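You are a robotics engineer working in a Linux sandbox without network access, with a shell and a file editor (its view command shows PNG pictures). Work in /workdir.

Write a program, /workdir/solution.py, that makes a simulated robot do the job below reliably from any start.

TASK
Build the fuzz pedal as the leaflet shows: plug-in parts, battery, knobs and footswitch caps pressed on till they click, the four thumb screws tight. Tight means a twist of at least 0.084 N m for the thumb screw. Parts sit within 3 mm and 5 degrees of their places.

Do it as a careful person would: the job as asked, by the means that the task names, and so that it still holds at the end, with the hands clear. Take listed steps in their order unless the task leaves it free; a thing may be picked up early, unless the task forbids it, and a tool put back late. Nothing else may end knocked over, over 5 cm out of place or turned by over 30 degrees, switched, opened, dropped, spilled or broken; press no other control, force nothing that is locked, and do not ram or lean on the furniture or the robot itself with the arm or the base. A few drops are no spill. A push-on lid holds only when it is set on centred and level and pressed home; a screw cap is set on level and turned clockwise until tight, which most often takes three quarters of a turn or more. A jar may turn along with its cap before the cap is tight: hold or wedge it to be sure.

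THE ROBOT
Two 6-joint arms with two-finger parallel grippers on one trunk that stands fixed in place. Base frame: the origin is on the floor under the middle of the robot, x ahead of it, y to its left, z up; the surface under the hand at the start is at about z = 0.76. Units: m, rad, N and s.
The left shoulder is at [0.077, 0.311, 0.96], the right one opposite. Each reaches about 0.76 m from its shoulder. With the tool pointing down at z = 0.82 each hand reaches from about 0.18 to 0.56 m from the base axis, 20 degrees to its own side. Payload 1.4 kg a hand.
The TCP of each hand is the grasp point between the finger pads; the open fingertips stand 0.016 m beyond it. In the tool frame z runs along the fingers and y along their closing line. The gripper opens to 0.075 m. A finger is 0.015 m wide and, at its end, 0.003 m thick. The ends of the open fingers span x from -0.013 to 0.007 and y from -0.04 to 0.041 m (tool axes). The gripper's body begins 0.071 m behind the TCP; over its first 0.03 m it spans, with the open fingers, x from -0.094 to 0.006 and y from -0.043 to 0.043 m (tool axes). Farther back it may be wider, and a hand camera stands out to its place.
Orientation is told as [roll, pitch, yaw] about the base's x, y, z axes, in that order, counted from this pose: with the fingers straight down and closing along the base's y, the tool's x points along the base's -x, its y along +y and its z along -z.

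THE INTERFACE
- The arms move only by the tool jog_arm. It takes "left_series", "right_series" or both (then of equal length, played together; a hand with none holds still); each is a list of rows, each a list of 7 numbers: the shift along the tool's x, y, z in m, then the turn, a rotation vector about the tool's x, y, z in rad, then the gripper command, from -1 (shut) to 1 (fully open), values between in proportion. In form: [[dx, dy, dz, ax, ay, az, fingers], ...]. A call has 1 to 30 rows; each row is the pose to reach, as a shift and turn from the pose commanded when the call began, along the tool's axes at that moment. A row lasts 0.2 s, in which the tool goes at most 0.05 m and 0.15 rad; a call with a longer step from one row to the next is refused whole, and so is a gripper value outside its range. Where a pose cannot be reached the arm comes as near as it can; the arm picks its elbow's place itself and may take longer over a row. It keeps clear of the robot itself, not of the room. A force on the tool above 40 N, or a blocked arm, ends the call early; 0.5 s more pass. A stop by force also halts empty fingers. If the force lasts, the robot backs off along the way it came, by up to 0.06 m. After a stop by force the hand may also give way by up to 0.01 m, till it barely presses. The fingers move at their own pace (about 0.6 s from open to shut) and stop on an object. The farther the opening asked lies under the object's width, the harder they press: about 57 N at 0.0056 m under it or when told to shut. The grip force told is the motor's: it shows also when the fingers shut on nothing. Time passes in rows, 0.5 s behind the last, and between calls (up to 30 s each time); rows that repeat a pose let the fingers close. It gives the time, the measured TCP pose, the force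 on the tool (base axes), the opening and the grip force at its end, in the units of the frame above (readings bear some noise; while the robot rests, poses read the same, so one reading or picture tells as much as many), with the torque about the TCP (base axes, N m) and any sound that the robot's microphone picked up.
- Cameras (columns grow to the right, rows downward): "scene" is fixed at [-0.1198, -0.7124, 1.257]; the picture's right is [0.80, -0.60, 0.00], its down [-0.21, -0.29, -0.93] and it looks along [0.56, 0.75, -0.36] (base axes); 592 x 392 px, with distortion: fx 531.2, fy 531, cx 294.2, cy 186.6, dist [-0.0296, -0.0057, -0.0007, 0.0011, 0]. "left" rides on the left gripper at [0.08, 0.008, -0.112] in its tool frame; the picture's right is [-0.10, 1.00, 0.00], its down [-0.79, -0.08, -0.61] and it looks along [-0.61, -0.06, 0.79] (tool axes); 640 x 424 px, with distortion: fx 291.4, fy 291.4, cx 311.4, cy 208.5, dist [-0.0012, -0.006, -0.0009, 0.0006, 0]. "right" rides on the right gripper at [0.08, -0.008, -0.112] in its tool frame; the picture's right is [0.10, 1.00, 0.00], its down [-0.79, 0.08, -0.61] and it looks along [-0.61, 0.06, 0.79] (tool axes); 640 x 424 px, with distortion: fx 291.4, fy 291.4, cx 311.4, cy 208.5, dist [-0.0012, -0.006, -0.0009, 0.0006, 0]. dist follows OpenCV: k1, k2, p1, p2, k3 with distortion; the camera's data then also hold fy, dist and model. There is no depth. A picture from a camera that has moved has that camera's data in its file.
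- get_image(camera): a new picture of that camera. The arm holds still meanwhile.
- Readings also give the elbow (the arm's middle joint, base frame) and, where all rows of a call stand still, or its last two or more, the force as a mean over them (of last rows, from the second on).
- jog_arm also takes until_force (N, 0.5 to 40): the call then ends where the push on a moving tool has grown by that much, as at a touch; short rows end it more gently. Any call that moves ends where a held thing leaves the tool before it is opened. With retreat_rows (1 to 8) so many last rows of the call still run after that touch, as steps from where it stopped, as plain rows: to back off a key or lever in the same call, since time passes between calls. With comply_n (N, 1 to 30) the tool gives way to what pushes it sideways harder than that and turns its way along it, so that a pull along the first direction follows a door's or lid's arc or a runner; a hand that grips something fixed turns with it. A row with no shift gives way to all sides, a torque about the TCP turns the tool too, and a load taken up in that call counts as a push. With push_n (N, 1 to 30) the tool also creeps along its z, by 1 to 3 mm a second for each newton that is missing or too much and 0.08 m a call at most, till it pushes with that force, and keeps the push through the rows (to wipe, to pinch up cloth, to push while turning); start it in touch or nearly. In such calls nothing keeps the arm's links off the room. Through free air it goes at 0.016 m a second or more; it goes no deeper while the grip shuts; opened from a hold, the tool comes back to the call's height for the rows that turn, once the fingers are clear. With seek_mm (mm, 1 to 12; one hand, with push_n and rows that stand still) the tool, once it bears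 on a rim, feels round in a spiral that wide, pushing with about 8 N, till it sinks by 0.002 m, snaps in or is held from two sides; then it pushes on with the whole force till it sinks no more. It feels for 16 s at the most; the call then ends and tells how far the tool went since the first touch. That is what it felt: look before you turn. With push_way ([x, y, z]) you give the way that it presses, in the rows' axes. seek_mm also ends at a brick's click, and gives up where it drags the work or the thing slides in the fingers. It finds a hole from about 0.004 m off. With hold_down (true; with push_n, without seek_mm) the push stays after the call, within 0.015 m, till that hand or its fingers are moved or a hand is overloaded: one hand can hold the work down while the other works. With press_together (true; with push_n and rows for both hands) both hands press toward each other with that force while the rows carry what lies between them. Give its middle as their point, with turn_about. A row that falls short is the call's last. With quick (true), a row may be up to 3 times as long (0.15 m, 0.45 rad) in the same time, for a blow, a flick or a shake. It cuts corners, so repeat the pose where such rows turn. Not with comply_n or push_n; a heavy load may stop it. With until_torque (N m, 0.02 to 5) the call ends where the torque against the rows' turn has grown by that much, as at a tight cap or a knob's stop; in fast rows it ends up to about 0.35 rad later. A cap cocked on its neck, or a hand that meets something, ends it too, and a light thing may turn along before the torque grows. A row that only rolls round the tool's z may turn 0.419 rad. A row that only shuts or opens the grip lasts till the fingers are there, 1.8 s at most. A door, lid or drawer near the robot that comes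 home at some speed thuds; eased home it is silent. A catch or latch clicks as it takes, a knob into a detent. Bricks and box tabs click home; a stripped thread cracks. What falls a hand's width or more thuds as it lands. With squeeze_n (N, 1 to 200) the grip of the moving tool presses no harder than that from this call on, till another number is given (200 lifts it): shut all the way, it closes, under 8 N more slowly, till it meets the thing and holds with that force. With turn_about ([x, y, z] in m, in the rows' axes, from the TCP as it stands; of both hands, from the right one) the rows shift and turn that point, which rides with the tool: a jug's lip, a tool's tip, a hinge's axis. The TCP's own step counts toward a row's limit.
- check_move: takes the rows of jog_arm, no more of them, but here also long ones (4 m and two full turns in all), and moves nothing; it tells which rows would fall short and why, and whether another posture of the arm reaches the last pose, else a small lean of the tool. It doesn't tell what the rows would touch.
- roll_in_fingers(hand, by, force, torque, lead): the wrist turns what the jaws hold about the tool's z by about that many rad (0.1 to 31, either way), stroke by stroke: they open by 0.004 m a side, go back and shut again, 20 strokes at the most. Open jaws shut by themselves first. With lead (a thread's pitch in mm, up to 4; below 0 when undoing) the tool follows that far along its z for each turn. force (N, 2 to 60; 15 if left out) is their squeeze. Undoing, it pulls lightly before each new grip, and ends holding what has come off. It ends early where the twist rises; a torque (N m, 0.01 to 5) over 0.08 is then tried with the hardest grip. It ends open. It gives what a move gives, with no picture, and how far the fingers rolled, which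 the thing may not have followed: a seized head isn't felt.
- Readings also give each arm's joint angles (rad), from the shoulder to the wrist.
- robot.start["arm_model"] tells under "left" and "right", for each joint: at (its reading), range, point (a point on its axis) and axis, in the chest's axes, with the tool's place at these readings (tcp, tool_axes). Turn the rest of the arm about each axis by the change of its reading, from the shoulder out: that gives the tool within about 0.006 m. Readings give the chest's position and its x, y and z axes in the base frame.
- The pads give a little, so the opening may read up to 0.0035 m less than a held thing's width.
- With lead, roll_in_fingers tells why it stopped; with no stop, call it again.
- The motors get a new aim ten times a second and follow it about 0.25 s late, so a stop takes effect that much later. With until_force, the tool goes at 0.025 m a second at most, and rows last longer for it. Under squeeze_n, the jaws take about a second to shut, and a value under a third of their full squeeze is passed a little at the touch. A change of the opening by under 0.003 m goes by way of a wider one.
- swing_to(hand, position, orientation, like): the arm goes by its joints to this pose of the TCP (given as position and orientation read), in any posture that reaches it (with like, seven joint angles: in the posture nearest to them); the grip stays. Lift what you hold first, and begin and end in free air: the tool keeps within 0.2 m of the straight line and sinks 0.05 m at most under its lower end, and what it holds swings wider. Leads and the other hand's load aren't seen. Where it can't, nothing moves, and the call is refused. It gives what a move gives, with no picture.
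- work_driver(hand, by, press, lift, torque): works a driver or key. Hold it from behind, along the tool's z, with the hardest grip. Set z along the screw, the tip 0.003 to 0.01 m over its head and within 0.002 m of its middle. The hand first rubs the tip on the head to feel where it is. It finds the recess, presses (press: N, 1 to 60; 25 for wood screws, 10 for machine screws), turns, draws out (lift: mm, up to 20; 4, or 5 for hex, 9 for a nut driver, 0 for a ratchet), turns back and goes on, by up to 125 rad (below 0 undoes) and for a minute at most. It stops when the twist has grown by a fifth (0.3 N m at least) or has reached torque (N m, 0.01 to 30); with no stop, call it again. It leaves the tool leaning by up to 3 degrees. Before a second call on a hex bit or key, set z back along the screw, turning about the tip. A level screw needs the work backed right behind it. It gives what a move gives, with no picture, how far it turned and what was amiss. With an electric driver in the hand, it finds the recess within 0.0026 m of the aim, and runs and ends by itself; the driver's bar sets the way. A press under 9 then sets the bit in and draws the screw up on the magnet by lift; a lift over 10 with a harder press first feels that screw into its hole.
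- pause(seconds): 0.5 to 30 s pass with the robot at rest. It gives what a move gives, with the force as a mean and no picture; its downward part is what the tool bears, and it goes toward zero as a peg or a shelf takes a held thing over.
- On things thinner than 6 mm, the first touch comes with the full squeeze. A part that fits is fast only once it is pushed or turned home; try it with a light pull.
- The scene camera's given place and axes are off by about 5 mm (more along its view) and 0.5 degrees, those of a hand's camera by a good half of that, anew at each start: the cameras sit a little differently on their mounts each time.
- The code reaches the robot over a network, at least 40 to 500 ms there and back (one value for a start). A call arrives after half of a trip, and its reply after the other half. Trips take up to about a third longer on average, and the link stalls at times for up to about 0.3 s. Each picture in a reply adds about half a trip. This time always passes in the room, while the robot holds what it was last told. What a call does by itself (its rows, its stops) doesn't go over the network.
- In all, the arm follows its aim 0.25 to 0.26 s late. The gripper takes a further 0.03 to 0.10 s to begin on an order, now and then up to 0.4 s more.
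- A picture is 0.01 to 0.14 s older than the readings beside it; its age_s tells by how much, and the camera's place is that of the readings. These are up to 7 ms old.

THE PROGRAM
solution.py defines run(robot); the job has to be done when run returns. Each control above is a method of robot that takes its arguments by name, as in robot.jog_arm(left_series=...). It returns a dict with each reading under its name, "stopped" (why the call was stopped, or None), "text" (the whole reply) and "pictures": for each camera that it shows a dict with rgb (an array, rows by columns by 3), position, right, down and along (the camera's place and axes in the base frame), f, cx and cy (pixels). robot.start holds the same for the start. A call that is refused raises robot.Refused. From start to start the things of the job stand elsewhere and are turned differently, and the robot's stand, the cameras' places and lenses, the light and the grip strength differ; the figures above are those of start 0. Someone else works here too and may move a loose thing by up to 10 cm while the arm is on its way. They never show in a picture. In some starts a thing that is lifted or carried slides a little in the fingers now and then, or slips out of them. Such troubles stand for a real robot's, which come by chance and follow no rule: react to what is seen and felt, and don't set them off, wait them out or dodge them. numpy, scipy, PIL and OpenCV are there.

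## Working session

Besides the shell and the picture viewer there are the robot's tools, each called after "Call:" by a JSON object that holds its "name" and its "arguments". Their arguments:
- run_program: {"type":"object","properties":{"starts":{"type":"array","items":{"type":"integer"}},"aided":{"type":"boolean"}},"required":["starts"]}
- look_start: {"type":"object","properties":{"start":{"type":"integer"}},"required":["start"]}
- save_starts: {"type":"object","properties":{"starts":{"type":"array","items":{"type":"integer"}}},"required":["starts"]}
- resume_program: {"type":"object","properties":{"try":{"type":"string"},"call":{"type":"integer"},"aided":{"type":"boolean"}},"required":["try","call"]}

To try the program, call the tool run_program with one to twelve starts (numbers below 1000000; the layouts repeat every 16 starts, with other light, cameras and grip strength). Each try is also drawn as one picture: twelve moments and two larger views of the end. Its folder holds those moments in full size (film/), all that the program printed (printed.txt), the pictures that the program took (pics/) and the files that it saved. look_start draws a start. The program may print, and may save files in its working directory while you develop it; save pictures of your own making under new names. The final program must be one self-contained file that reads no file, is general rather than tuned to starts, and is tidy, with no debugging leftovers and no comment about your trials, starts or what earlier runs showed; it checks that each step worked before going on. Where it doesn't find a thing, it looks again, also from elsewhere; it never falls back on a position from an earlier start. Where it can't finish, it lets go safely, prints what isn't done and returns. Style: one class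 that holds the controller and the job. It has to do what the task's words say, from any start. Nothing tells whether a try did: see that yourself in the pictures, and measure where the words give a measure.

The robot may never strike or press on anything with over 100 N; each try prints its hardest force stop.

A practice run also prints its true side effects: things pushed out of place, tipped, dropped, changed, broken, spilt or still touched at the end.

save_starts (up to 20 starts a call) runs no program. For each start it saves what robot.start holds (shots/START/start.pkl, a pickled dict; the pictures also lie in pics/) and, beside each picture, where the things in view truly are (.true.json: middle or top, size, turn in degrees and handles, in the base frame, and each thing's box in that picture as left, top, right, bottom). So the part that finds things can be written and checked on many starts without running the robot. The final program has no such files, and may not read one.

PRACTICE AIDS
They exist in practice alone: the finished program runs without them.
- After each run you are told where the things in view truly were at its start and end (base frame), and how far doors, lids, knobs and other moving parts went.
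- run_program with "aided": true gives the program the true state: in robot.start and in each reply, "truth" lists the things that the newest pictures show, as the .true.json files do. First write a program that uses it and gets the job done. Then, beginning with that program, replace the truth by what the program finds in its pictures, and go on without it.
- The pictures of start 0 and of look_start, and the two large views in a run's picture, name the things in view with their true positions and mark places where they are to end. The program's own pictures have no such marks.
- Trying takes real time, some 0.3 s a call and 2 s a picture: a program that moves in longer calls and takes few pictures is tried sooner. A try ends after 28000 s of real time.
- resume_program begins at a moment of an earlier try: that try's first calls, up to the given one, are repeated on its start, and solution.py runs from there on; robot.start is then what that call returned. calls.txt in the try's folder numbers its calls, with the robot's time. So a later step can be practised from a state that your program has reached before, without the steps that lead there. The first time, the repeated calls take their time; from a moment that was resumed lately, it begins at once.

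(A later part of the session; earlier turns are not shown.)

```bash
cd /workdir; cat src/g_handle.py
```

```text
    # ------------------------------------------------------------ planning

    def height_maps(self, left_out=None):
        """The heights of what stands on the table, widened and raised by each of the margins."""
        heights = np.full(MAP_SIZE, self.table.pose[2, 3], np.float32)
        solids = [apply(thing.pose, corners) for thing in self.others(left_out) if thing.parent.name != "hand"
                  for corners in thing.shape.corners]
        solids += [apply(hand.tray.pose, NEIGHBOURS * (1, np.sign(hand.arm.base[1]), 1)) for hand in self.hands
                   if hand.tray.pose is not None] + [hand.arm.base + COLUMN for hand in self.hands]
        for points in sorted(solids, key=lambda each: each[:, 2].max()):
            outline = cv2.convexHull(((points[:, 1::-1] - MAP_CORNER[::-1]) / MM * 8).astype(np.int32))
            cv2.fillConvexPoly(heights, outline, float(points[:, 2].max()), shift=3)
        discs = [np.hypot(*np.mgrid[-7:8, -7:8]) <= side for side, _ in MARGINS]
        return np.array([cv2.dilate(heights, disc.astype(np.uint8)) + below * MM for disc, (_, below) in zip(discs, MARGINS)])

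    def rate(self, hand, tools, openings, maps):
        """How well the arm can hold each of these poses of the tool; minus infinity where it cannot."""
        def gaps(poses, points, margins):
            x, y, z = np.moveaxis(poses[:, :3].astype(np.float32) @ np.c_[points, np.ones(len(points))].T.astype(np.float32), 1, 0)
            rows, columns = (np.clip((each - start) / MM + 0.5, 0, size - 1).astype(np.int32)
                             for each, start, size in zip((x, y), MAP_CORNER, MAP_SIZE))
            return [z - maps[margin, rows, columns] for margin in margins]

        room = joint_room(hand.arm, joints_for(hand.arm, tools))
        lean = np.arccos(np.clip(-tools[:, 2, 2], -1, 1)) / DEG
        scores = np.where(room > 0.07, np.minimum(room / 0.3, 1) - np.abs(tools[:, 2, 1]) * 3 - np.square(lean / 60), -np.inf)
        openings = np.broadcast_to(openings, scores.shape)
        for opening in np.unique(openings):
            points = np.vstack([gripper_points(round(opening / MM)), apply(hand.camera.local, hand.camera.shape.skin[::3])])
            margins = np.digitize(-points[:, 2], (2 * MM, 50 * MM))
            for share in (slice(None, None, 23), slice(None)):
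                chosen = np.nonzero((openings == opening) & (scores > -np.inf))[0]
                for index in np.array_split(chosen, len(chosen) // 1500 + 1):
                    needed, wanted = gaps(tools[index], points[share], (margins[share], margins[share] + 1))
                    scores[index[(needed < 0).any(1)]] = -np.inf
                    if share.step is None:
                        scores[index] += sum(0.3 * (wanted[:, margins == each] > 0).all(1) for each in range(3))
        return scores

    def rate_places(self, hand, grips, chosen, places, maps, room, open_maps=None):
        """For each of a thing's places and each chosen grip, how well the hand holds it there, with that room to open."""
        scores = np.full((len(places), len(grips.poses)), -np.inf)
        for place, row in zip(places, scores):
            rises = place[2, :3] @ grips.poses[:, :3, 1:3]
            which = np.nonzero(chosen & (np.abs(rises[:, 0]) < 0.45) & (rises[:, 1] < -0.5))[0]
            if len(which):
                tools, widths = place @ grips.poses[which], grips.widths[which]
                rates = self.rate(hand, tools, np.minimum(widths + room, WIDEST), maps if open_maps is None else open_maps)
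                good = np.isfinite(rates)
                row[which[good]] = (rates[good] + self.rate(hand, shifted(tools[good], -UP * MM), widths[good] - MM, maps)) / 2
        return scores

    def rests(self, hand, thing, near, turns):
        """Poses with these turns in which the thing stands on a bare patch near that point, if there is one."""
        deck = hand.tray if near[0] > 0.45 else self.table
        heights = self.height_maps(thing)[0] - deck.pose[2, 3]
        spots = np.array(list(itertools.product(np.arange(-0.03, 0.035, 0.005), np.arange(-0.12, 0.125, 0.005))))
        cells = tuple(((spots + near * np.sign(hand.arm.base[:2]) - MAP_CORNER) / MM).astype(int).T)
        bare, borne = (cv2.distanceTransform(each.astype(np.uint8), cv2.DIST_L2, 3)[cells] * MM - thing.shape.reach
                       for each in (heights < 2.5 * MM, heights > -2.5 * MM))
        worth = np.where((bare > 0) & (borne > 0), 3 * np.minimum(bare, 0.07) - np.abs(spots) @ (2, 1), -np.inf)
        spot = np.r_[spots[worth.argmax()] + near * np.sign(hand.arm.base[:2]), deck.pose[2, 3]]
        return [frame(spot - np.r_[each[:2] @ thing.shape.middle, (thing.shape.skin @ each[2]).min()], each)
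                for each in turns if np.isfinite(worth).any()]

    def plan(self, hand, thing, goals):
        """A grip with which the thing can be taken to one of the goals, or else to a rest on the way there."""
        grips, maps, pointed = grips_for(thing.name), self.height_maps(thing), thing.name == "knob"
        starts = shifted(thing.pose, UP * 0.5 * MM) @ grips.spins
        for room, open_maps in ((9 * MM, self.height_maps()), (6 * MM, maps), (3 * MM, maps)):
            taking = self.rate_places(hand, grips, True, starts, maps, room, open_maps) + grips.firmness
            if np.isfinite(taking).any():
                break
        else:
            raise Setback(f"the {thing.name} lies where it cannot be gripped")
        places = (np.array(goals)[:, None] @ grips.spins).reshape(-1, 4, 4)
        upright = grips.poses[:, 2, 2] < -np.cos(MOST_LEAN.get(thing.name, 42) * DEG)
        leaving = self.rate_places(hand, grips, upright, places, maps, 5 * MM)
        scores = leaving + (taking if pointed else taking.max(0))
        direct = np.isfinite(scores).any()
        if not direct:
            turns = [about_z(yaw * DEG) for yaw in range(0, 360, 20) if thing.name != "screw"]
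            lying = [] if thing.name in DECKS else [each for each in resting_turns(thing.name) if abs(each[2, 2]) < 0.5]
            turns += lying + [each @ about_z(np.pi) for each in lying if len(grips.spins) > 1]
            places = [place for near in RESTS for place in self.rests(hand, thing, near, turns)]
            holds = self.rate_places(hand, grips, grips.firmness > -0.7, places, maps, 9 * MM) + grips.firmness - 4
            leaving = leaving.max(0)
            for regrip in range(3):
                onward = (holds + leaving).max(1, keepdims=True)
                leaving = np.maximum(leaving, (holds + onward).max(0))
            scores = taking.max(0) + holds + onward
        if not np.isfinite(scores).any():
            raise Setback(f"no grip takes the {thing.name} where it is to go")
        place, index = np.unravel_index(scores.argmax(), scores.shape)
        spin = grips.spins[place if direct and pointed else taking[:, index].argmax()]
        return Record(tool=spin @ grips.poses[index], width=grips.widths[index], contact=apply(spin, grips.contacts[index]),
                      room=room, direct=direct, place=places[place] @ inverse(spin))

    def viewpoints(self, hand, thing, count, skip=0):
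        """Poses of the tool from which its camera sees the thing well, each from another side, but for the best few."""
        point = apply(thing.pose, thing.shape.middle)
        bearings, leans, distances, dips = np.reshape(np.meshgrid(
            np.arange(-90, 91, 15) * DEG, np.arange(0, 41, 8) * DEG, np.arange(0.13, 0.25, 0.015) + thing.shape.reach / 2, (0, 0.35)), (4, -1))
        rotations = leaning(np.arctan2(*(point - hand.arm.base)[1::-1]) + 0 * leans, leans) @ about_z(-bearings)
        sights = (rotations @ about_y(dips) @ SIGHT_LINE)
        eyes = point - sights * distances[:, None]
        tools = frame(eyes - rotations @ hand.mount[:3, 3], rotations)
        usable = np.isfinite(self.rate(hand, shifted(tools, -12 * MM * UP), WIDEST, self.height_maps()))
        tools, eyes, sights, worth = tools[usable], eyes[usable], sights[usable], 1 / distances[usable]
        points = apply(thing.pose, thing.shape.skin[::len(thing.shape.skin) // 20 + 1])
        for other in self.others(thing):
            back = inverse(other.pose)
            if np.linalg.norm(apply(other.pose, other.shape.middle) - point) < other.shape.reach + 0.06:
                worth *= [1.02 - hidden_by(other.shape, apply(back, points), eye).mean() for eye in apply(back, eyes)]
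        chosen = []
        for _ in range(min(skip + count, len(tools))):
            chosen.append(np.argmax(worth * (0.4 - sights[:, 2])))
            worth *= ramp(np.linalg.norm(sights - sights[chosen[-1]], axis=1), 0, 0.9)
        return sorted(tools[chosen[skip:]], key=lambda tool: np.linalg.norm(step_between(hand.pose, tool)[3:]))

    # ------------------------------------------------------------ handling

    def inspect(self, hand, thing):
        """Looks at a small loose thing from close by and works out afresh how it rests; tells whether it is there."""
        point, views = apply(thing.pose, thing.shape.middle), []
        for attempt in range(2):
            views += self.tour(hand, self.viewpoints(hand, thing, 3, len(views)))
            fits = self.candidates(thing, views, point[:2], [0.006 + thing.shape.reach / 2] * 2, [thing.pose])
            if not fits or fits[0].merit < LEAST_MERIT / 2:
                return False
            best = fits[0]
            rivals = [fit.merit for fit in fits if fit.pose[:3, 2] @ best.pose[:3, 2] < 0.8]
            if best.merit > max(SURE_MERIT, max(rivals, default=0) + 5):
                break
        if best.merit < LEAST_MERIT or best.tinted < LEAST_TINTED or best.support < LEAST_SUPPORT - 0.13:
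            return False
        self.put(thing, self.table, best.pose, best.doubt + doubt(5, 0.3, 0, 20))
        self.level(thing)
        self.take_in(views[-1], thing, best)
        for other in hand.parts:
            if other.pose is not None and other is not thing and not other.fitted and other.name not in ("transistor", "chip"):
                if np.linalg.norm(apply(other.pose, other.shape.middle) - point) < other.shape.reach + 0.045:
                    self.loosen(other, doubt(2, 0.3, 0.3, 4))
                    for view in views:
                        self.measure(view, other)
        return thing.name != "knob" or tilt_of(thing.pose) > 60 * DEG or self.read_pointer(thing, views)

    def level(self, thing):
        """Where a thing is all but flat on the ground, takes it to be just so."""
        up = thing.pose[2, :3]
        flat = unit(up * (np.abs(up) > 0.11))
        pose = thing.pose @ frame(thing.shape.middle, turn(np.cross(flat, up))) @ frame(-thing.shape.middle)
        fall = self.ground(apply(pose, [thing.shape.middle]), thing)[0] - apply(pose, thing.shape.skin)[:, 2].min()
        if abs(fall) < 1.5 * MM and abs(flat[2]) % 0.999 < 0.002:
            self.put(thing, self.table, shifted(pose, UP * fall), doubt(5, 0.5, 0.5, 20))

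    def tour(self, hand, tools, *things):
        """Takes a picture from each of these poses of the tool."""
        views = []
        for tool in tools:
            self.travel(hand, tool, WIDEST)
            self.look(hand, *things)
            views.append(self.views[-1])
        return views

    def grip(self, hand, thing, grip):
        """Closes the fingers on the thing."""
        opening = min(grip.width + grip.room, WIDEST)
        tool = thing.pose @ grip.tool
        rise = apply(thing.pose, grip.contact)[2] + 16 * MM - apply(tool, (0, 0, FINGER_END * MM))[2]
        self.travel(hand, shifted(tool, UP * rise), opening)
        if not self.look(hand, thing) and thing.name in DECKS:
            raise Setback(f"the {thing.name} is not where it was")
        self.settle(hand, shifted(thing.pose @ grip.tool, UP * rise), np.r_[[MM] * 2, 3 * MM, [2 * DEG] * 3])
        self.glide(hand, shifted(thing.pose @ grip.tool, UP * MM), pace=0.004)
        if (hand.pose - thing.pose @ grip.tool)[2, 3] < 4 * MM:
            self.settle(hand, thing.pose @ grip.tool, np.r_[[0.6 * MM] * 3, [1.5 * DEG] * 3], apply(inverse(grip.tool), grip.contact))
        if (hand.pose - thing.pose @ grip.tool)[2, 3] > 2.2 * MM:
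            raise Setback(f"the fingers do not get down to the {thing.name}")
        self.jog(hand, [hand.command] * 2, 0.0, squeeze_n=GENTLE_SQUEEZE)
        self.jog(hand, [hand.command], squeeze_n=FULL_SQUEEZE)
        if not -4 * MM < hand.width - grip.width < 0.5 * MM:
            thing.tilt = 90 * DEG * (tilt_of(thing.pose) < 45 * DEG)
            raise Setback(f"the fingers did not close on the {thing.name}")
        local = inverse(hand.pose) @ thing.pose
        closing, contact = local[:3, :3] @ grip.tool[:3, 1], apply(local, grip.contact)
        if HANDLES[thing.name][0][2] == "round" and abs(grip.tool[2, 1]) < 0.5:
            closing = unit(np.array([0, 1, 0]) - local[1, 2] * local[:3, 2])
        local = frame(contact * [1, 0, 1], turn(np.cross(closing, (0, 1, 0))) @ local[:3, :3]) @ frame(-grip.contact)
        self.put(thing, hand, hand.pose @ local, PINCH_DOUBT, grip.contact)
        hand.held, hand.held_width = thing, hand.width

    def let_go(self, hand, base):
        """Opens the fingers a little and lifts them clear; the thing now rides on the base."""
        thing = hand.held
        self.relax(hand)
        self.attach(thing, base)
        self.loosen(thing, doubt(0.7, 1, 2, 2))
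        hand.held = None
        self.relax(hand, min(hand.width + 7 * MM, WIDEST))
        self.glide(hand, shifted(hand.pose, UP * 0.02), pace=0.005)

    def lift(self, hand, height=0.03):
        self.glide(hand, shifted(hand.pose, UP * height), pace=0.005, learning=0)
        self.check_hold(hand)

    def check_hold(self, hand):
        """Looks how the thing sits in the fingers now; a small one counts as slid only where the picture is plain."""
        thing = hand.held
        if hand.width < hand.held_width - 2.5 * MM:
            raise Setback(f"the {thing.name} has slipped out of the fingers")
        self.look(hand)
        view = self.views[-1]
        if thing.name in DECKS:
            self.loosen(thing, doubt(0.2, 0.6, 1, 0.5))
            self.measure(view, thing)
            return
        lever = carried(thing.pose[:3, 3] - apply(hand.pose, thing.pivot), hand.pose[:3, :3])
        sights = [(view, self.blockers(view, thing, thing.pose[:3, 3]))]
        kept, slid = (match(sights, thing.shape, thing.pose, lever @ spread @ lever.T) for spread in (PINCH_DOUBT, SLIDE_DOUBT))
        if kept.support < 0.3 and slid.support > 0.52 and slid.merit > kept.merit + 6:
            self.put(thing, hand, thing.pose, SLIDE_DOUBT, apply(inverse(thing.local), thing.pivot))
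            self.take_in(view, thing, slid)
        if thing.name == "knob" and tilt_of(thing.pose) < 30 * DEG:
            self.read_pointer(thing, [view])

    def set_down(self, hand, place):
        """Leaves the held thing at this place on the table."""
        thing = hand.held
        self.travel(hand, shifted(place, UP * 8 * MM) @ inverse(thing.local))
        self.check_hold(hand)
        self.glide(hand, shifted(place, -UP * 2 * MM) @ inverse(thing.local), pace=0.002, learning=0)
        self.let_go(hand, self.table)
        thing.tilt = tilt_of(place)

    # ------------------------------------------------------------ fitting

    @staticmethod
    def miss(seat, thing):
        return step_between(seat.base.pose @ seat.place, thing.pose)

    @staticmethod
    def hold_over(hand, seat, rise, offset=(0, 0)):
        """The tool's pose that has the held thing that high over its seat."""
        return shifted(seat.base.pose @ seat.place, (*offset, rise)) @ inverse(hand.held.local)

    def line_up(self, hand, seat, rise, offset=(0, 0)):
        """Brings the held thing to that height over its seat, as exactly as the arm can."""
        goal = self.hold_over(hand, seat, rise, offset)
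        tolerance = np.r_[0.35 * MM, 0.35 * MM, 0.7 * MM, 1.2 * DEG, 1.2 * DEG, seat.play * DEG]
        if np.linalg.norm(step_between(hand.pose, goal)[:3]) > 2.5 * MM:
            self.glide(hand, goal, pace=0.004)
        self.settle(hand, goal, tolerance, hand.held.local[:3, 3])

    def aim(self, hand):
        """Looks at the held part and tells whether the pedal shows where it was."""
        self.check_hold(hand)
        return any(self.views[-1].fits.get(id(thing), Record(taken=False)).taken for thing in self.known(*LANDMARKS)
                   if thing is self.pedal or thing.parent is self.pedal)

    def enter(self, hand, seat):
        """Brings the held part over its seat and lowers it past each rim on the way in."""
        self.clicked = False
        self.travel(hand, self.hold_over(hand, seat, seat.rims[0] + 12 * MM))
        if not self.aim(hand):
            raise Setback("the pedal is not where it was")
        if seat.name == "screw":
            self.touch_off(hand, seat)
        self.line_up(hand, seat, seat.rims[0] + 4 * MM)
        for rim in seat.rims:
            self.pass_rim(hand, seat, rim)

    def touch_off(self, hand, seat):
        """Touches the panel beside the hole with the screw's tip, which tells how far that stands out of the fingers."""
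        thing, rim = hand.held, seat.rims[0]
        beside = seat.base.pose[:2, :2] @ np.sign(seat.place[:2, 3]) * -5.5 * MM
        self.glide(hand, self.hold_over(hand, seat, rim + 4 * MM, beside), pace=0.004)
        self.glide(hand, self.hold_over(hand, seat, rim - 5 * MM, beside), pace=0.0015, learning=0)
        self.press(hand, thing.pose[:3, 3], seat.nudges)
        self.put(thing, hand, shifted(thing.pose, UP * (rim - self.miss(seat, thing)[2])), PINCH_DOUBT, apply(inverse(thing.local), thing.pivot))
        self.glide(hand, shifted(hand.pose, UP * 4 * MM), pace=0.002, learning=0)

    def pass_rim(self, hand, seat, rim):
        """Lowers the held part and presses it in; where it meets the rim at that height, it tries again close by."""
        thing = hand.held
        for offset in PECKS:
            self.aim(hand)
            stuck = self.miss(seat, thing)[2] < rim - MM
            if not stuck:
                self.line_up(hand, seat, rim + 1.8 * MM, offset)
            self.glide(hand, self.hold_over(hand, seat, rim - 4 * MM, offset), pace=0.001, learning=0)
            if self.miss(seat, thing)[2] > rim - BITE:
                self.press(hand, thing.pose[:3, 3], seat.nudges)
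            if not self.clicked and (stuck or self.miss(seat, thing)[2] < rim - BITE):
                if not seat.forces:
                    return
                self.glide(hand, shifted(hand.pose, -UP * (self.miss(seat, thing)[2] + 2 * MM)), pace=0.002, learning=0)
                self.press(hand, thing.pose[:3, 3], seat.forces)
            if self.clicked or stuck:
                return
            self.glide(hand, shifted(hand.pose, UP * 4 * MM), pace=0.002, learning=0)
        raise Setback(f"the {thing.name} does not go in")

    def press(self, hand, point, forces):
        """Presses down on the point with each of the forces in turn, till there is a click, and eases off."""
        for force in forces:
            if self.clicked or self.push(hand, point, -np.outer([force - 2, force, force], UP))["stopped"]:
                break
        self.push(hand, point, -np.outer([8, 8, 1, 1] if self.clicked else [1, 1], UP))

    def press_home(self, hand, seat):
        """Presses with the shut fingertips on a part that is in its seat but has not clicked."""
        thing = seat.thing
        top = apply(thing.pose, (0, 0, thing.shape.high[2]))
        yaws, leans = np.reshape(np.meshgrid(np.arange(0, 360, 15) * DEG, np.arange(0, 21, 5) * DEG), (2, -1))
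        tools = frame(top, leaning(yaws, leans)) @ frame(-FINGERTIPS)
        tool = tools[self.rate(hand, shifted(tools, -2 * MM * UP), 0.0, self.height_maps(thing)).argmax()]
        self.travel(hand, shifted(tool, UP * 8 * MM), 0.0)
        self.look(hand)
        tool = shifted(tool, apply(thing.pose, (0, 0, thing.shape.high[2])) - top)
        self.settle(hand, shifted(tool, UP * 3 * MM), np.r_[[0.6 * MM] * 2, MM, [3 * DEG] * 3], FINGERTIPS)
        self.glide(hand, shifted(tool, -UP * 2 * MM), pace=0.002, learning=0)
        self.press(hand, apply(hand.pose, FINGERTIPS), [*seat.forces, 34])
        self.glide(hand, shifted(hand.pose, UP * 0.02), pace=0.005)
        return self.clicked
```

```bash
cd /workdir; cat src/h_job.py; cat dev/build.py dev/s1.py dev/rp.py
```

```text
    # ------------------------------------------------------------ searching

    def find_plate(self, hand):
        """Finds the board or the panel, on its tray or else on the table."""
        plate, side = hand.plate, np.sign(hand.arm.base[1])
        spots = [(0.58, 0.2 * side), (0.56, 0.12 * side), (0.56, 0.28 * side), (0.4, 0.2 * side), (0.4, 0.04 * side)]
        if plate.pose is not None:
            spots.insert(0, plate.pose[:2, 3].copy())
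        for x, y in spots:
            views = self.tour(hand, [self.raised(hand, frame((max(x - 0.13, 0.3), y, 0.955), TOOL_DOWN))])
            if self.find_outline(plate, views, (x, y), (0.1, 0.1), np.arange(0, 360, 7.5) * DEG):
                return
        raise Setback(f"the {plate.name} is not to be seen")

    def find_pedal(self, hand, near):
        """Finds the enclosure, or the panel once that covers it, somewhere about this point of the table."""
        for bearing in (0, 30, -30):
            views = self.tour(hand, [self.viewpoint(hand, np.array([*near, TABLE_HEIGHT + 0.01]), bearing * DEG, 0.22)])
            if self.find_outline(self.pedal, views, near, (0.11, 0.11), np.arange(-32, 33, 4) * DEG):
                self.tour(hand, self.viewpoints(hand, self.pedal, 2), self.pedal)
                return
        raise Setback(f"the {self.pedal.name} is not to be seen")

    def sees(self, hand, thing):
        """Whether one of the large things is about where it was."""
        return any(self.measure(self.tour(hand, [tool])[0], thing) for tool in self.viewpoints(hand, thing, 2))

    def scan_tray(self, hand, near):
        """Looks the hand's tray over from several sides and fits it; gives the views, or none if it does not show."""
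        middle = np.r_[near, TABLE_HEIGHT + DECKS[hand.tray.name]]
        views = self.tour(hand, [self.viewpoint(hand, middle + (x, y, 0), bearing * DEG, distance) for x, y, bearing, distance in TRAY_VIEWS])
        return views if self.find_outline(hand.tray, views, near, (0.05, 0.05), np.arange(-12, 13, 2) * DEG) else []

    def survey(self, hand):
        """Finds the hand's tray and the parts on it."""
        plate, tray = hand.plate, hand.tray
        self.find_plate(hand)
        views = self.scan_tray(hand, plate.pose[:2, 3] - (0.05, 0))
        if not views:
            raise Setback(f"the {tray.name} is not to be seen")
        rest = DECKS[plate.name] - plate.local[2, 3]
        if abs(rest) < 6 * MM:
            self.absorb(plate, self.table, shifted(plate.local, UP * rest), np.diag([0, 0, 2 / MM ** 2, 0, 0, 0]))
        for thing in hand.parts:
            for fit in self.proposals(thing, views, tray.pose[:2, 3], TRAY_HALF)[:1]:
                self.put(thing, self.table, fit.pose, fit.doubt + doubt(1, 1, 0, 0))

    def sweeps(self, hand, last):
        """Looks ever further afield from this point; yields the views, with the middle and half size of the area in them."""
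        def sweep(middle):
            point = np.r_[middle, self.ground(np.array([middle]))[0] + 8 * MM]
            return self.tour(hand, [self.viewpoint(hand, point, bearing * DEG, 0.19) for bearing in (-40, 0, 40)]), middle, (0.075, 0.075)

        yield sweep(last)
        yield self.scan_tray(hand, hand.tray.pose[:2, 3].copy()), hand.tray.pose[:2, 3], TRAY_HALF
        areas = [hand.tray.pose[:2, 3] + (x, y) for x in (-0.05, 0.05) for y in (-0.05, 0.05)]
        areas += [area * np.sign(hand.arm.base[:2]) for area in TABLE_AREAS]
        for middle in sorted(areas, key=lambda area: np.linalg.norm(area - last)):
            yield sweep(middle)

    def locate(self, hand, thing):
        """Makes sure where a loose thing is, searching for it if it is not where it was."""
        if thing is hand.plate:
            if not self.sees(hand, thing):
                self.find_plate(hand)
                self.tour(hand, self.viewpoints(hand, thing, 2), thing)
            return
        if thing.pose is not None and self.inspect(hand, thing):
            return
        last, thing.pose, tried = (hand.tray if thing.pose is None else thing).pose[:2, 3].copy(), None, []
        for views, middle, half in self.sweeps(hand, last):
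            fits = self.proposals(thing, views, middle, half) if views else []
            for fit in [fit for fit in fits if apart(fit.spot, tried)][:3]:
                self.put(thing, self.table, fit.pose, fit.doubt + doubt(1, 1, 0, 0))
                if self.inspect(hand, thing):
                    return
                thing.pose = None
                tried.append(fit.spot)
        raise Setback(f"a {thing.name} is not to be found")

    # ------------------------------------------------------------ the job

    def fetch_pedal(self, hand):
        """Slides the enclosure, with what is in it, to where the hand can work on it from straight above."""
        pedal = self.pedal
        for attempt in range(4):
            self.find_pedal(hand, (0.56, -0.02) if pedal.pose is None else pedal.pose[:2, 3].copy())
            goal = frame((*BENCHES[hand.side], pedal.pose[2, 3]))
            if np.linalg.norm(pedal.pose[:2, 3] - goal[:2, 3]) < 0.02 and abs(yaw_of(pedal.pose)) < 12 * DEG:
                return
            self.grip(hand, pedal, self.plan(hand, pedal, [goal]))
            for place in [frame((0.385, *pedal.pose[1:3, 3]))] * int(pedal.pose[0, 3] > 0.42) + [goal]:
                self.glide(hand, place @ inverse(pedal.local), pace=0.008, learning=0)
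            beyond = shifted(goal, (goal - pedal.pose)[:3, 3] * (0.8, 0.8, 0))
            self.glide(hand, beyond @ inverse(pedal.local), pace=0.005, learning=0)
            self.let_go(hand, self.table)
        raise Setback(f"the {pedal.name} does not slide into reach")

    def check_pedal(self, hand):
        """Makes sure that the pedal stands within reach, and that the board has not come up."""
        if (not self.sees(hand, self.pedal) or np.linalg.norm(self.pedal.pose[:2, 3] - BENCHES[hand.side]) > 0.04
                or abs(yaw_of(self.pedal.pose)) > 22 * DEG):
            self.fetch_pedal(hand)
        board = self.inner[0]
        if hand is self.left and board.thing.fitted:
            self.loosen(board.thing, doubt(1, 2.5, 1.5, 0.5))
            if not self.sits(hand, board, board.started):
                self.take(hand, board)
                self.lay(hand, board)

    def take(self, hand, seat):
        """Picks the part up so that it can go into the seat; it is set down and gripped anew where one grip will not do."""
        thing = seat.thing
        for attempt in range(5):
            self.locate(hand, thing)
            grip = self.plan(hand, thing, [seat.base.pose @ place for place in seat.places])
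            if grip.direct:
                seat.place = inverse(seat.base.pose) @ grip.place
            hand.bound = grip.place
            self.grip(hand, thing, grip)
            self.lift(hand)
            if grip.direct:
                return
            self.set_down(hand, grip.place)
        raise Setback(f"the {thing.name} does not come to lie well")

    def sits(self, hand, seat, height):
        """Looks whether the part is in its seat, at most that high over it; in doubt it looks from other sides too."""
        thing, leeway = seat.thing, 1.6 if seat.name == "screw" else 1
        for skip in (0, 2):
            self.loosen(thing, doubt(0.5, 1, 1, 1))
            seen = [self.measure(view, thing) for view in self.tour(hand, self.viewpoints(hand, thing, 2, skip))]
            miss = self.miss(seat, thing) / leeway
            if any(seen) and max(*np.abs(miss[:2]), -miss[2]) < 2.5 * MM and miss[2] < height and np.linalg.norm(miss[3:5]) < 10 * DEG:
                return True
        return False

    def lay(self, hand, seat):
        """Lays the board or the panel into its place, or stands a screw in its hole."""
        self.enter(hand, seat)
        self.glide(hand, self.hold_over(hand, seat, -2 * MM), pace=0.002, learning=0)
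        self.let_go(hand, seat.base)
        if not self.sits(hand, seat, seat.started):
            raise Setback(f"the {seat.name} does not lie in its place")

    def plug(self, hand, seat):
        """Presses a part into its seat till it clicks."""
        if hand.held is not None:
            self.enter(hand, seat)
            self.let_go(hand, seat.base)
        for attempt in range(3):
            if self.clicked or self.sits(hand, seat, seat.rims[0] - MM) and self.press_home(hand, seat):
                break
        else:
            if not self.sits(hand, seat, MM):
                raise Setback(f"the {seat.name} does not click")
        self.put(seat.thing, seat.base, seat.base.pose @ seat.place, doubt(0.3, 0.3, 0.5, 1))

    def install(self, hand, seat):
        """Fits a part into the seat; one that is partly in already is not pulled out again."""
        if seat.thing is None:
            spare = [thing for thing in [hand.plate, *hand.parts] if thing.name == seat.name and not thing.fitted]
            seat.thing = min(spare, key=lambda thing: np.inf if thing.pose is None else thing.pose[0, 3])
        else:
            self.check_pedal(hand)
        if not (seat.thing.pose is not None and seat.thing.parent is seat.base and self.sits(hand, seat, seat.started)):
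            self.take(hand, seat)
        if seat.forces:
            self.plug(hand, seat)
        elif hand.held is not None:
            self.lay(hand, seat)
        seat.thing.fitted = True
        if seat.name == "panel":
            self.cover(seat.thing)

    def cover(self, panel):
        """From now on the panel stands for the whole pedal."""
        self.attach(panel, self.table)
        for thing in [self.pedal, self.left.plate, *self.left.parts]:
            thing.pose = None
        self.pedal, panel.name, panel.shape = panel, "pedal", self.shapes["pedal"]

    def around_screw(self, hand, seat, yaw):
        """The tool's pose that has the fingertips about a screw's head, just over the panel."""
        hole = apply(seat.base.pose, (*seat.place[:2, 3], (FINGER_END + 3.5) * MM))
        return frame(hole, leaning(np.arctan2(*(hole - hand.arm.base)[1::-1]) + yaw, 0 * yaw))

    def wind(self, hand, seat, start, end, opening, **options):
        """Sets the fingers, then turns the tool about the screw; shut fingers bear down on it a little."""
        tools = self.around_screw(hand, seat, np.linspace(start, end, int(abs(end - start) / 0.135) + 2)[1:])
        readings = [self.reading_at(hand, tool) for tool in shifted(tools, -UP * 1.5 * MM * (opening == 0))]
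        waits = 3 if opening or not hand.opening else 7
        return self.follow(hand, [hand.joints] * waits + readings, opening, learning=0, **options)

    def twist_home(self, hand, seat, yaw):
        """Turns the screw on in small steps with a hard grip; gives the yaw reached and whether it took the twist twice running."""
        taken = 0
        for step in range(7):
            self.wind(hand, seat, yaw, yaw - FIRM_STEP, 0.0, squeeze_n=55)
            yaw, taken = yaw - FIRM_STEP, taken + 1 if hand.twist > SCREW_TWIST else 0
            if taken == 2 or step > 1 and hand.twist < SCREW_TWIST * 0.6:
                break
        return yaw, taken == 2

    def tighten(self, hand, seat):
        """Runs a screw down clockwise with a light grip, which slips before the thread can strip, and twists it tight."""
        start, opening = STROKE / 2, 22 * MM
        self.check_pedal(hand)
        self.travel(hand, shifted(self.around_screw(hand, seat, start), UP * 0.02), opening)
        self.look(hand)
        self.glide(hand, self.around_screw(hand, seat, start), pace=0.004)
        for stroke in range(MOST_STROKES):
            if not self.look(hand, self.pedal):
                raise Setback("the pedal is not where it was")
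            if seat.tight_strokes >= 2:
                self.glide(hand, shifted(hand.pose, UP * 0.02), pace=0.005)
                return
            self.settle(hand, self.around_screw(hand, seat, start), np.r_[MM, MM, 1.2 * MM, 2 * DEG, 2 * DEG, 10 * DEG])
            yaw, tight = self.twist_home(hand, seat, start) if seat.strokes >= FREE_STROKES else (start, False)
            if not tight:
                self.wind(hand, seat, yaw, -start, 0.0, squeeze_n=18)
                yaw = -start
            held = 9 * MM < hand.width < 14 * MM
            self.wind(hand, seat, yaw, start, opening, squeeze_n=FULL_SQUEEZE)
            swing = np.r_[np.cross(self.pedal.pose[:3, :3] @ seat.place[:3, 3], UP), UP] * (6 if seat.strokes >= FREE_STROKES else 2) * DEG
            self.loosen(self.pedal, doubt(1.5, 0.1, 0.1, 2) + np.outer(swing, swing))
            if not held:
                raise Setback("the fingers did not close on the screw")
            seat.strokes, seat.tight_strokes = seat.strokes + 1, seat.tight_strokes + tight
        raise Setback("a screw does not get tight")

    def recover(self, hand):
        """Frees the hand after a setback: what it still holds is set down on the table."""
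        thing = hand.held
        if thing is not None and thing is not self.pedal and hand.width > hand.held_width - 2.5 * MM:
            self.glide(hand, shifted(hand.pose, UP * 0.02), pace=0.005, learning=0)
            turns = about_z(np.arange(0, 360, 15) * DEG) @ hand.bound[:3, :3]
            places = np.array([place for near in RESTS for place in self.rests(hand, thing, near, turns)]).reshape(-1, 4, 4)
            rates = self.rate(hand, shifted(places, UP * 2 * MM) @ inverse(thing.local), hand.width + 7 * MM, self.height_maps())
            if np.isfinite(rates).any():
                self.set_down(hand, places[rates.argmax()])
                return
        if thing is not None:
            fall = self.ground(thing.pose[None, :3, 3], thing)[0] - apply(thing.pose, thing.shape.skin)[:, 2].min()
            if hand.width > hand.held_width - 2.5 * MM:
                self.glide(hand, shifted(hand.pose, UP * fall), pace=0.002, learning=0)
            else:
                self.put(thing, hand, shifted(thing.pose, UP * fall), doubt(0, 0, 0, 0))
                thing.tilt = 90 * DEG
            self.put(thing, self.table, thing.pose, doubt(4, 3, 2, 5))
        hand.held = None
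        self.relax(hand, min(hand.width + 7 * MM, WIDEST))
        self.glide(hand, shifted(hand.pose, UP * 0.02), pace=0.005)

    def insist(self, step, hand, *arguments):
        """Does a step, starting it over after each setback; tells whether it got done."""
        for attempt in range(ATTEMPTS):
            try:
                if hand.upset:
                    hand.upset = False
                    self.recover(hand)
                step(hand, *arguments)
                return True
            except (Setback, self.robot.Refused, np.linalg.LinAlgError) as setback:
                hand.upset = True
                print(f"Setback: {setback}.")
        return False

    @staticmethod
    def seats(name, base, spots, rims, yaws=(0,), play=6.0):
        """Where parts go: spots in the base and the heights of the rims over them in mm, turns and their play in degrees."""
        loose = {"board": 1.5, "panel": 2.0, "screw": 2.3}
        return [Record(name=name, base=base, places=[frame(np.array(spot) * MM, about_z(yaw * DEG)) for yaw in yaws],
                       rims=np.array(rims) * MM, started=loose.get(name, rims[0] - BITE / MM) * MM, play=play, thing=None,
                       strokes=0, tight_strokes=0, nudges=(3,) if name in loose else PRESSES[:4], forces=() if name in loose else PRESSES) for spot in spots]

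    def steps(self):
        """The job in the leaflet's order: what each step does, its method and that method's arguments."""
        left, right, box, board, panel = self.left, self.right, self.pedal, self.left.plate, self.right.plate
        self.inner = (self.seats("board", box, [(19, 0, 12.2)], [7.8], play=0.4)
                      + self.seats("capacitor", board, [(0.7, -31, 0), (0.7, 31, 0)], [5.4])
                      + self.seats("chip", board, [(-22.3, 0, 0)], [5.4], (0, 180), 1.2)
                      + self.seats("relay", board, [(0.7, 0, 0)], [5.4], (0, 180), 1.2)
                      + self.seats("transistor", board, [(-22.3, -31, 0), (-22.3, 31, 0)], [5.4])
                      + self.seats("battery", box, [(-36.5, 0, 5)], [5], play=0.8))
        lid = self.seats("panel", box, [(0, 0, 38)], [16.9, 6.5], play=0.3)
        screws = self.seats("screw", panel, [(51.2 * x, 64.6 * y, -4.5) for x, y in ((-1, -1), (1, 1), (1, -1), (-1, 1))], [4.5])
        tops = (self.seats("knob", panel, [(41.2, y, 1) for y in (36, 0, -36)], [11], play=1.2)
                + self.seats("cap", panel, [(-30, y, 9) for y in (42.1, -42.1)], [7.4]))
        self.outer = lid + screws + tops

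        def prepare(hand):
            return [(f"find the parts on the {hand.side}", self.survey, hand), ("bring the enclosure near", self.fetch_pedal, hand)]

        def fit(hand, seats):
            return [(f"fit a {seat.name}", self.install, hand, seat) for seat in seats]

        return (prepare(left) + fit(left, self.inner) + prepare(right) + fit(right, lid + screws)
                + [("tighten a screw", self.tighten, right, seat) for seat in screws] + fit(right, tops))

    def build(self):
        steps = self.steps()
        while steps and self.insist(*steps[0][1:]):
            steps.pop(0)
        for hand in self.hands:
            self.insist(self.park, hand)
        print("Not done: " + ", ".join(step[0] for step in steps) + "." if steps else "The pedal is built.")


def run(robot):
    PedalBuilder(robot).build()
import glob,os,sys,types
ORDER=['a_geom','b_sight','c_const','c_kit','d_belief','e_find','f_move','g_handle','h_job']
def text(): return ''.join(open(f'/workdir/src/{n}.py').read() for n in ORDER if os.path.exists(f'/workdir/src/{n}.py'))
def load():
    m=types.ModuleType('prog'); sys.modules['prog']=m
    for_tb=f'/tmp/prog_{os.getpid()}.py'; t=text(); open(for_tb,'w').write(t)
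    exec(compile(t,for_tb,'exec'),m.__dict__); return m
if __name__=='__main__': open('/workdir/solution.py','w').write(text())
from rp import *
ims=[]
m0=PedalBuilder.measure
def m(b,v,t):
    r=m0(b,v,t); f=v.fits.get(id(t))
    if t.name in('panel','hand'): print('   ',t.name,r,f'{f.support:.2f} n{f.count} u{f.surprise:.1f}' if f else '-',ps(t.pose) if t.name=='panel' else '',(b.estimate[b.right.slot][:6]/DEG))
    return r
PedalBuilder.measure=m
for run,ck in(('026_start60',468),('026_start51',469)):
    print(run)
    b=upto(run,ck,ck+17,lambda b:b.survey(b.right))
    for v in b.views[:8:2]: ims.append(overlay(b,v,[b.right.plate],0.75))
tile(ims,4,'/workdir/v/n1.png')
"""replays a logged run from a checkpoint and stops at the n-th call"""
from runner import *
def upto(run,ck,stop,action):
    r=Replay(f'/workdir/runs/{run}'); r.n=ck; r.calls=r.calls[:stop+1]; b=thaw(f'/workdir/runs/{run}/ck{ck}.pkl',r)
    try: action(b)
    except (Done,Setback) as e: pass
    return b
```

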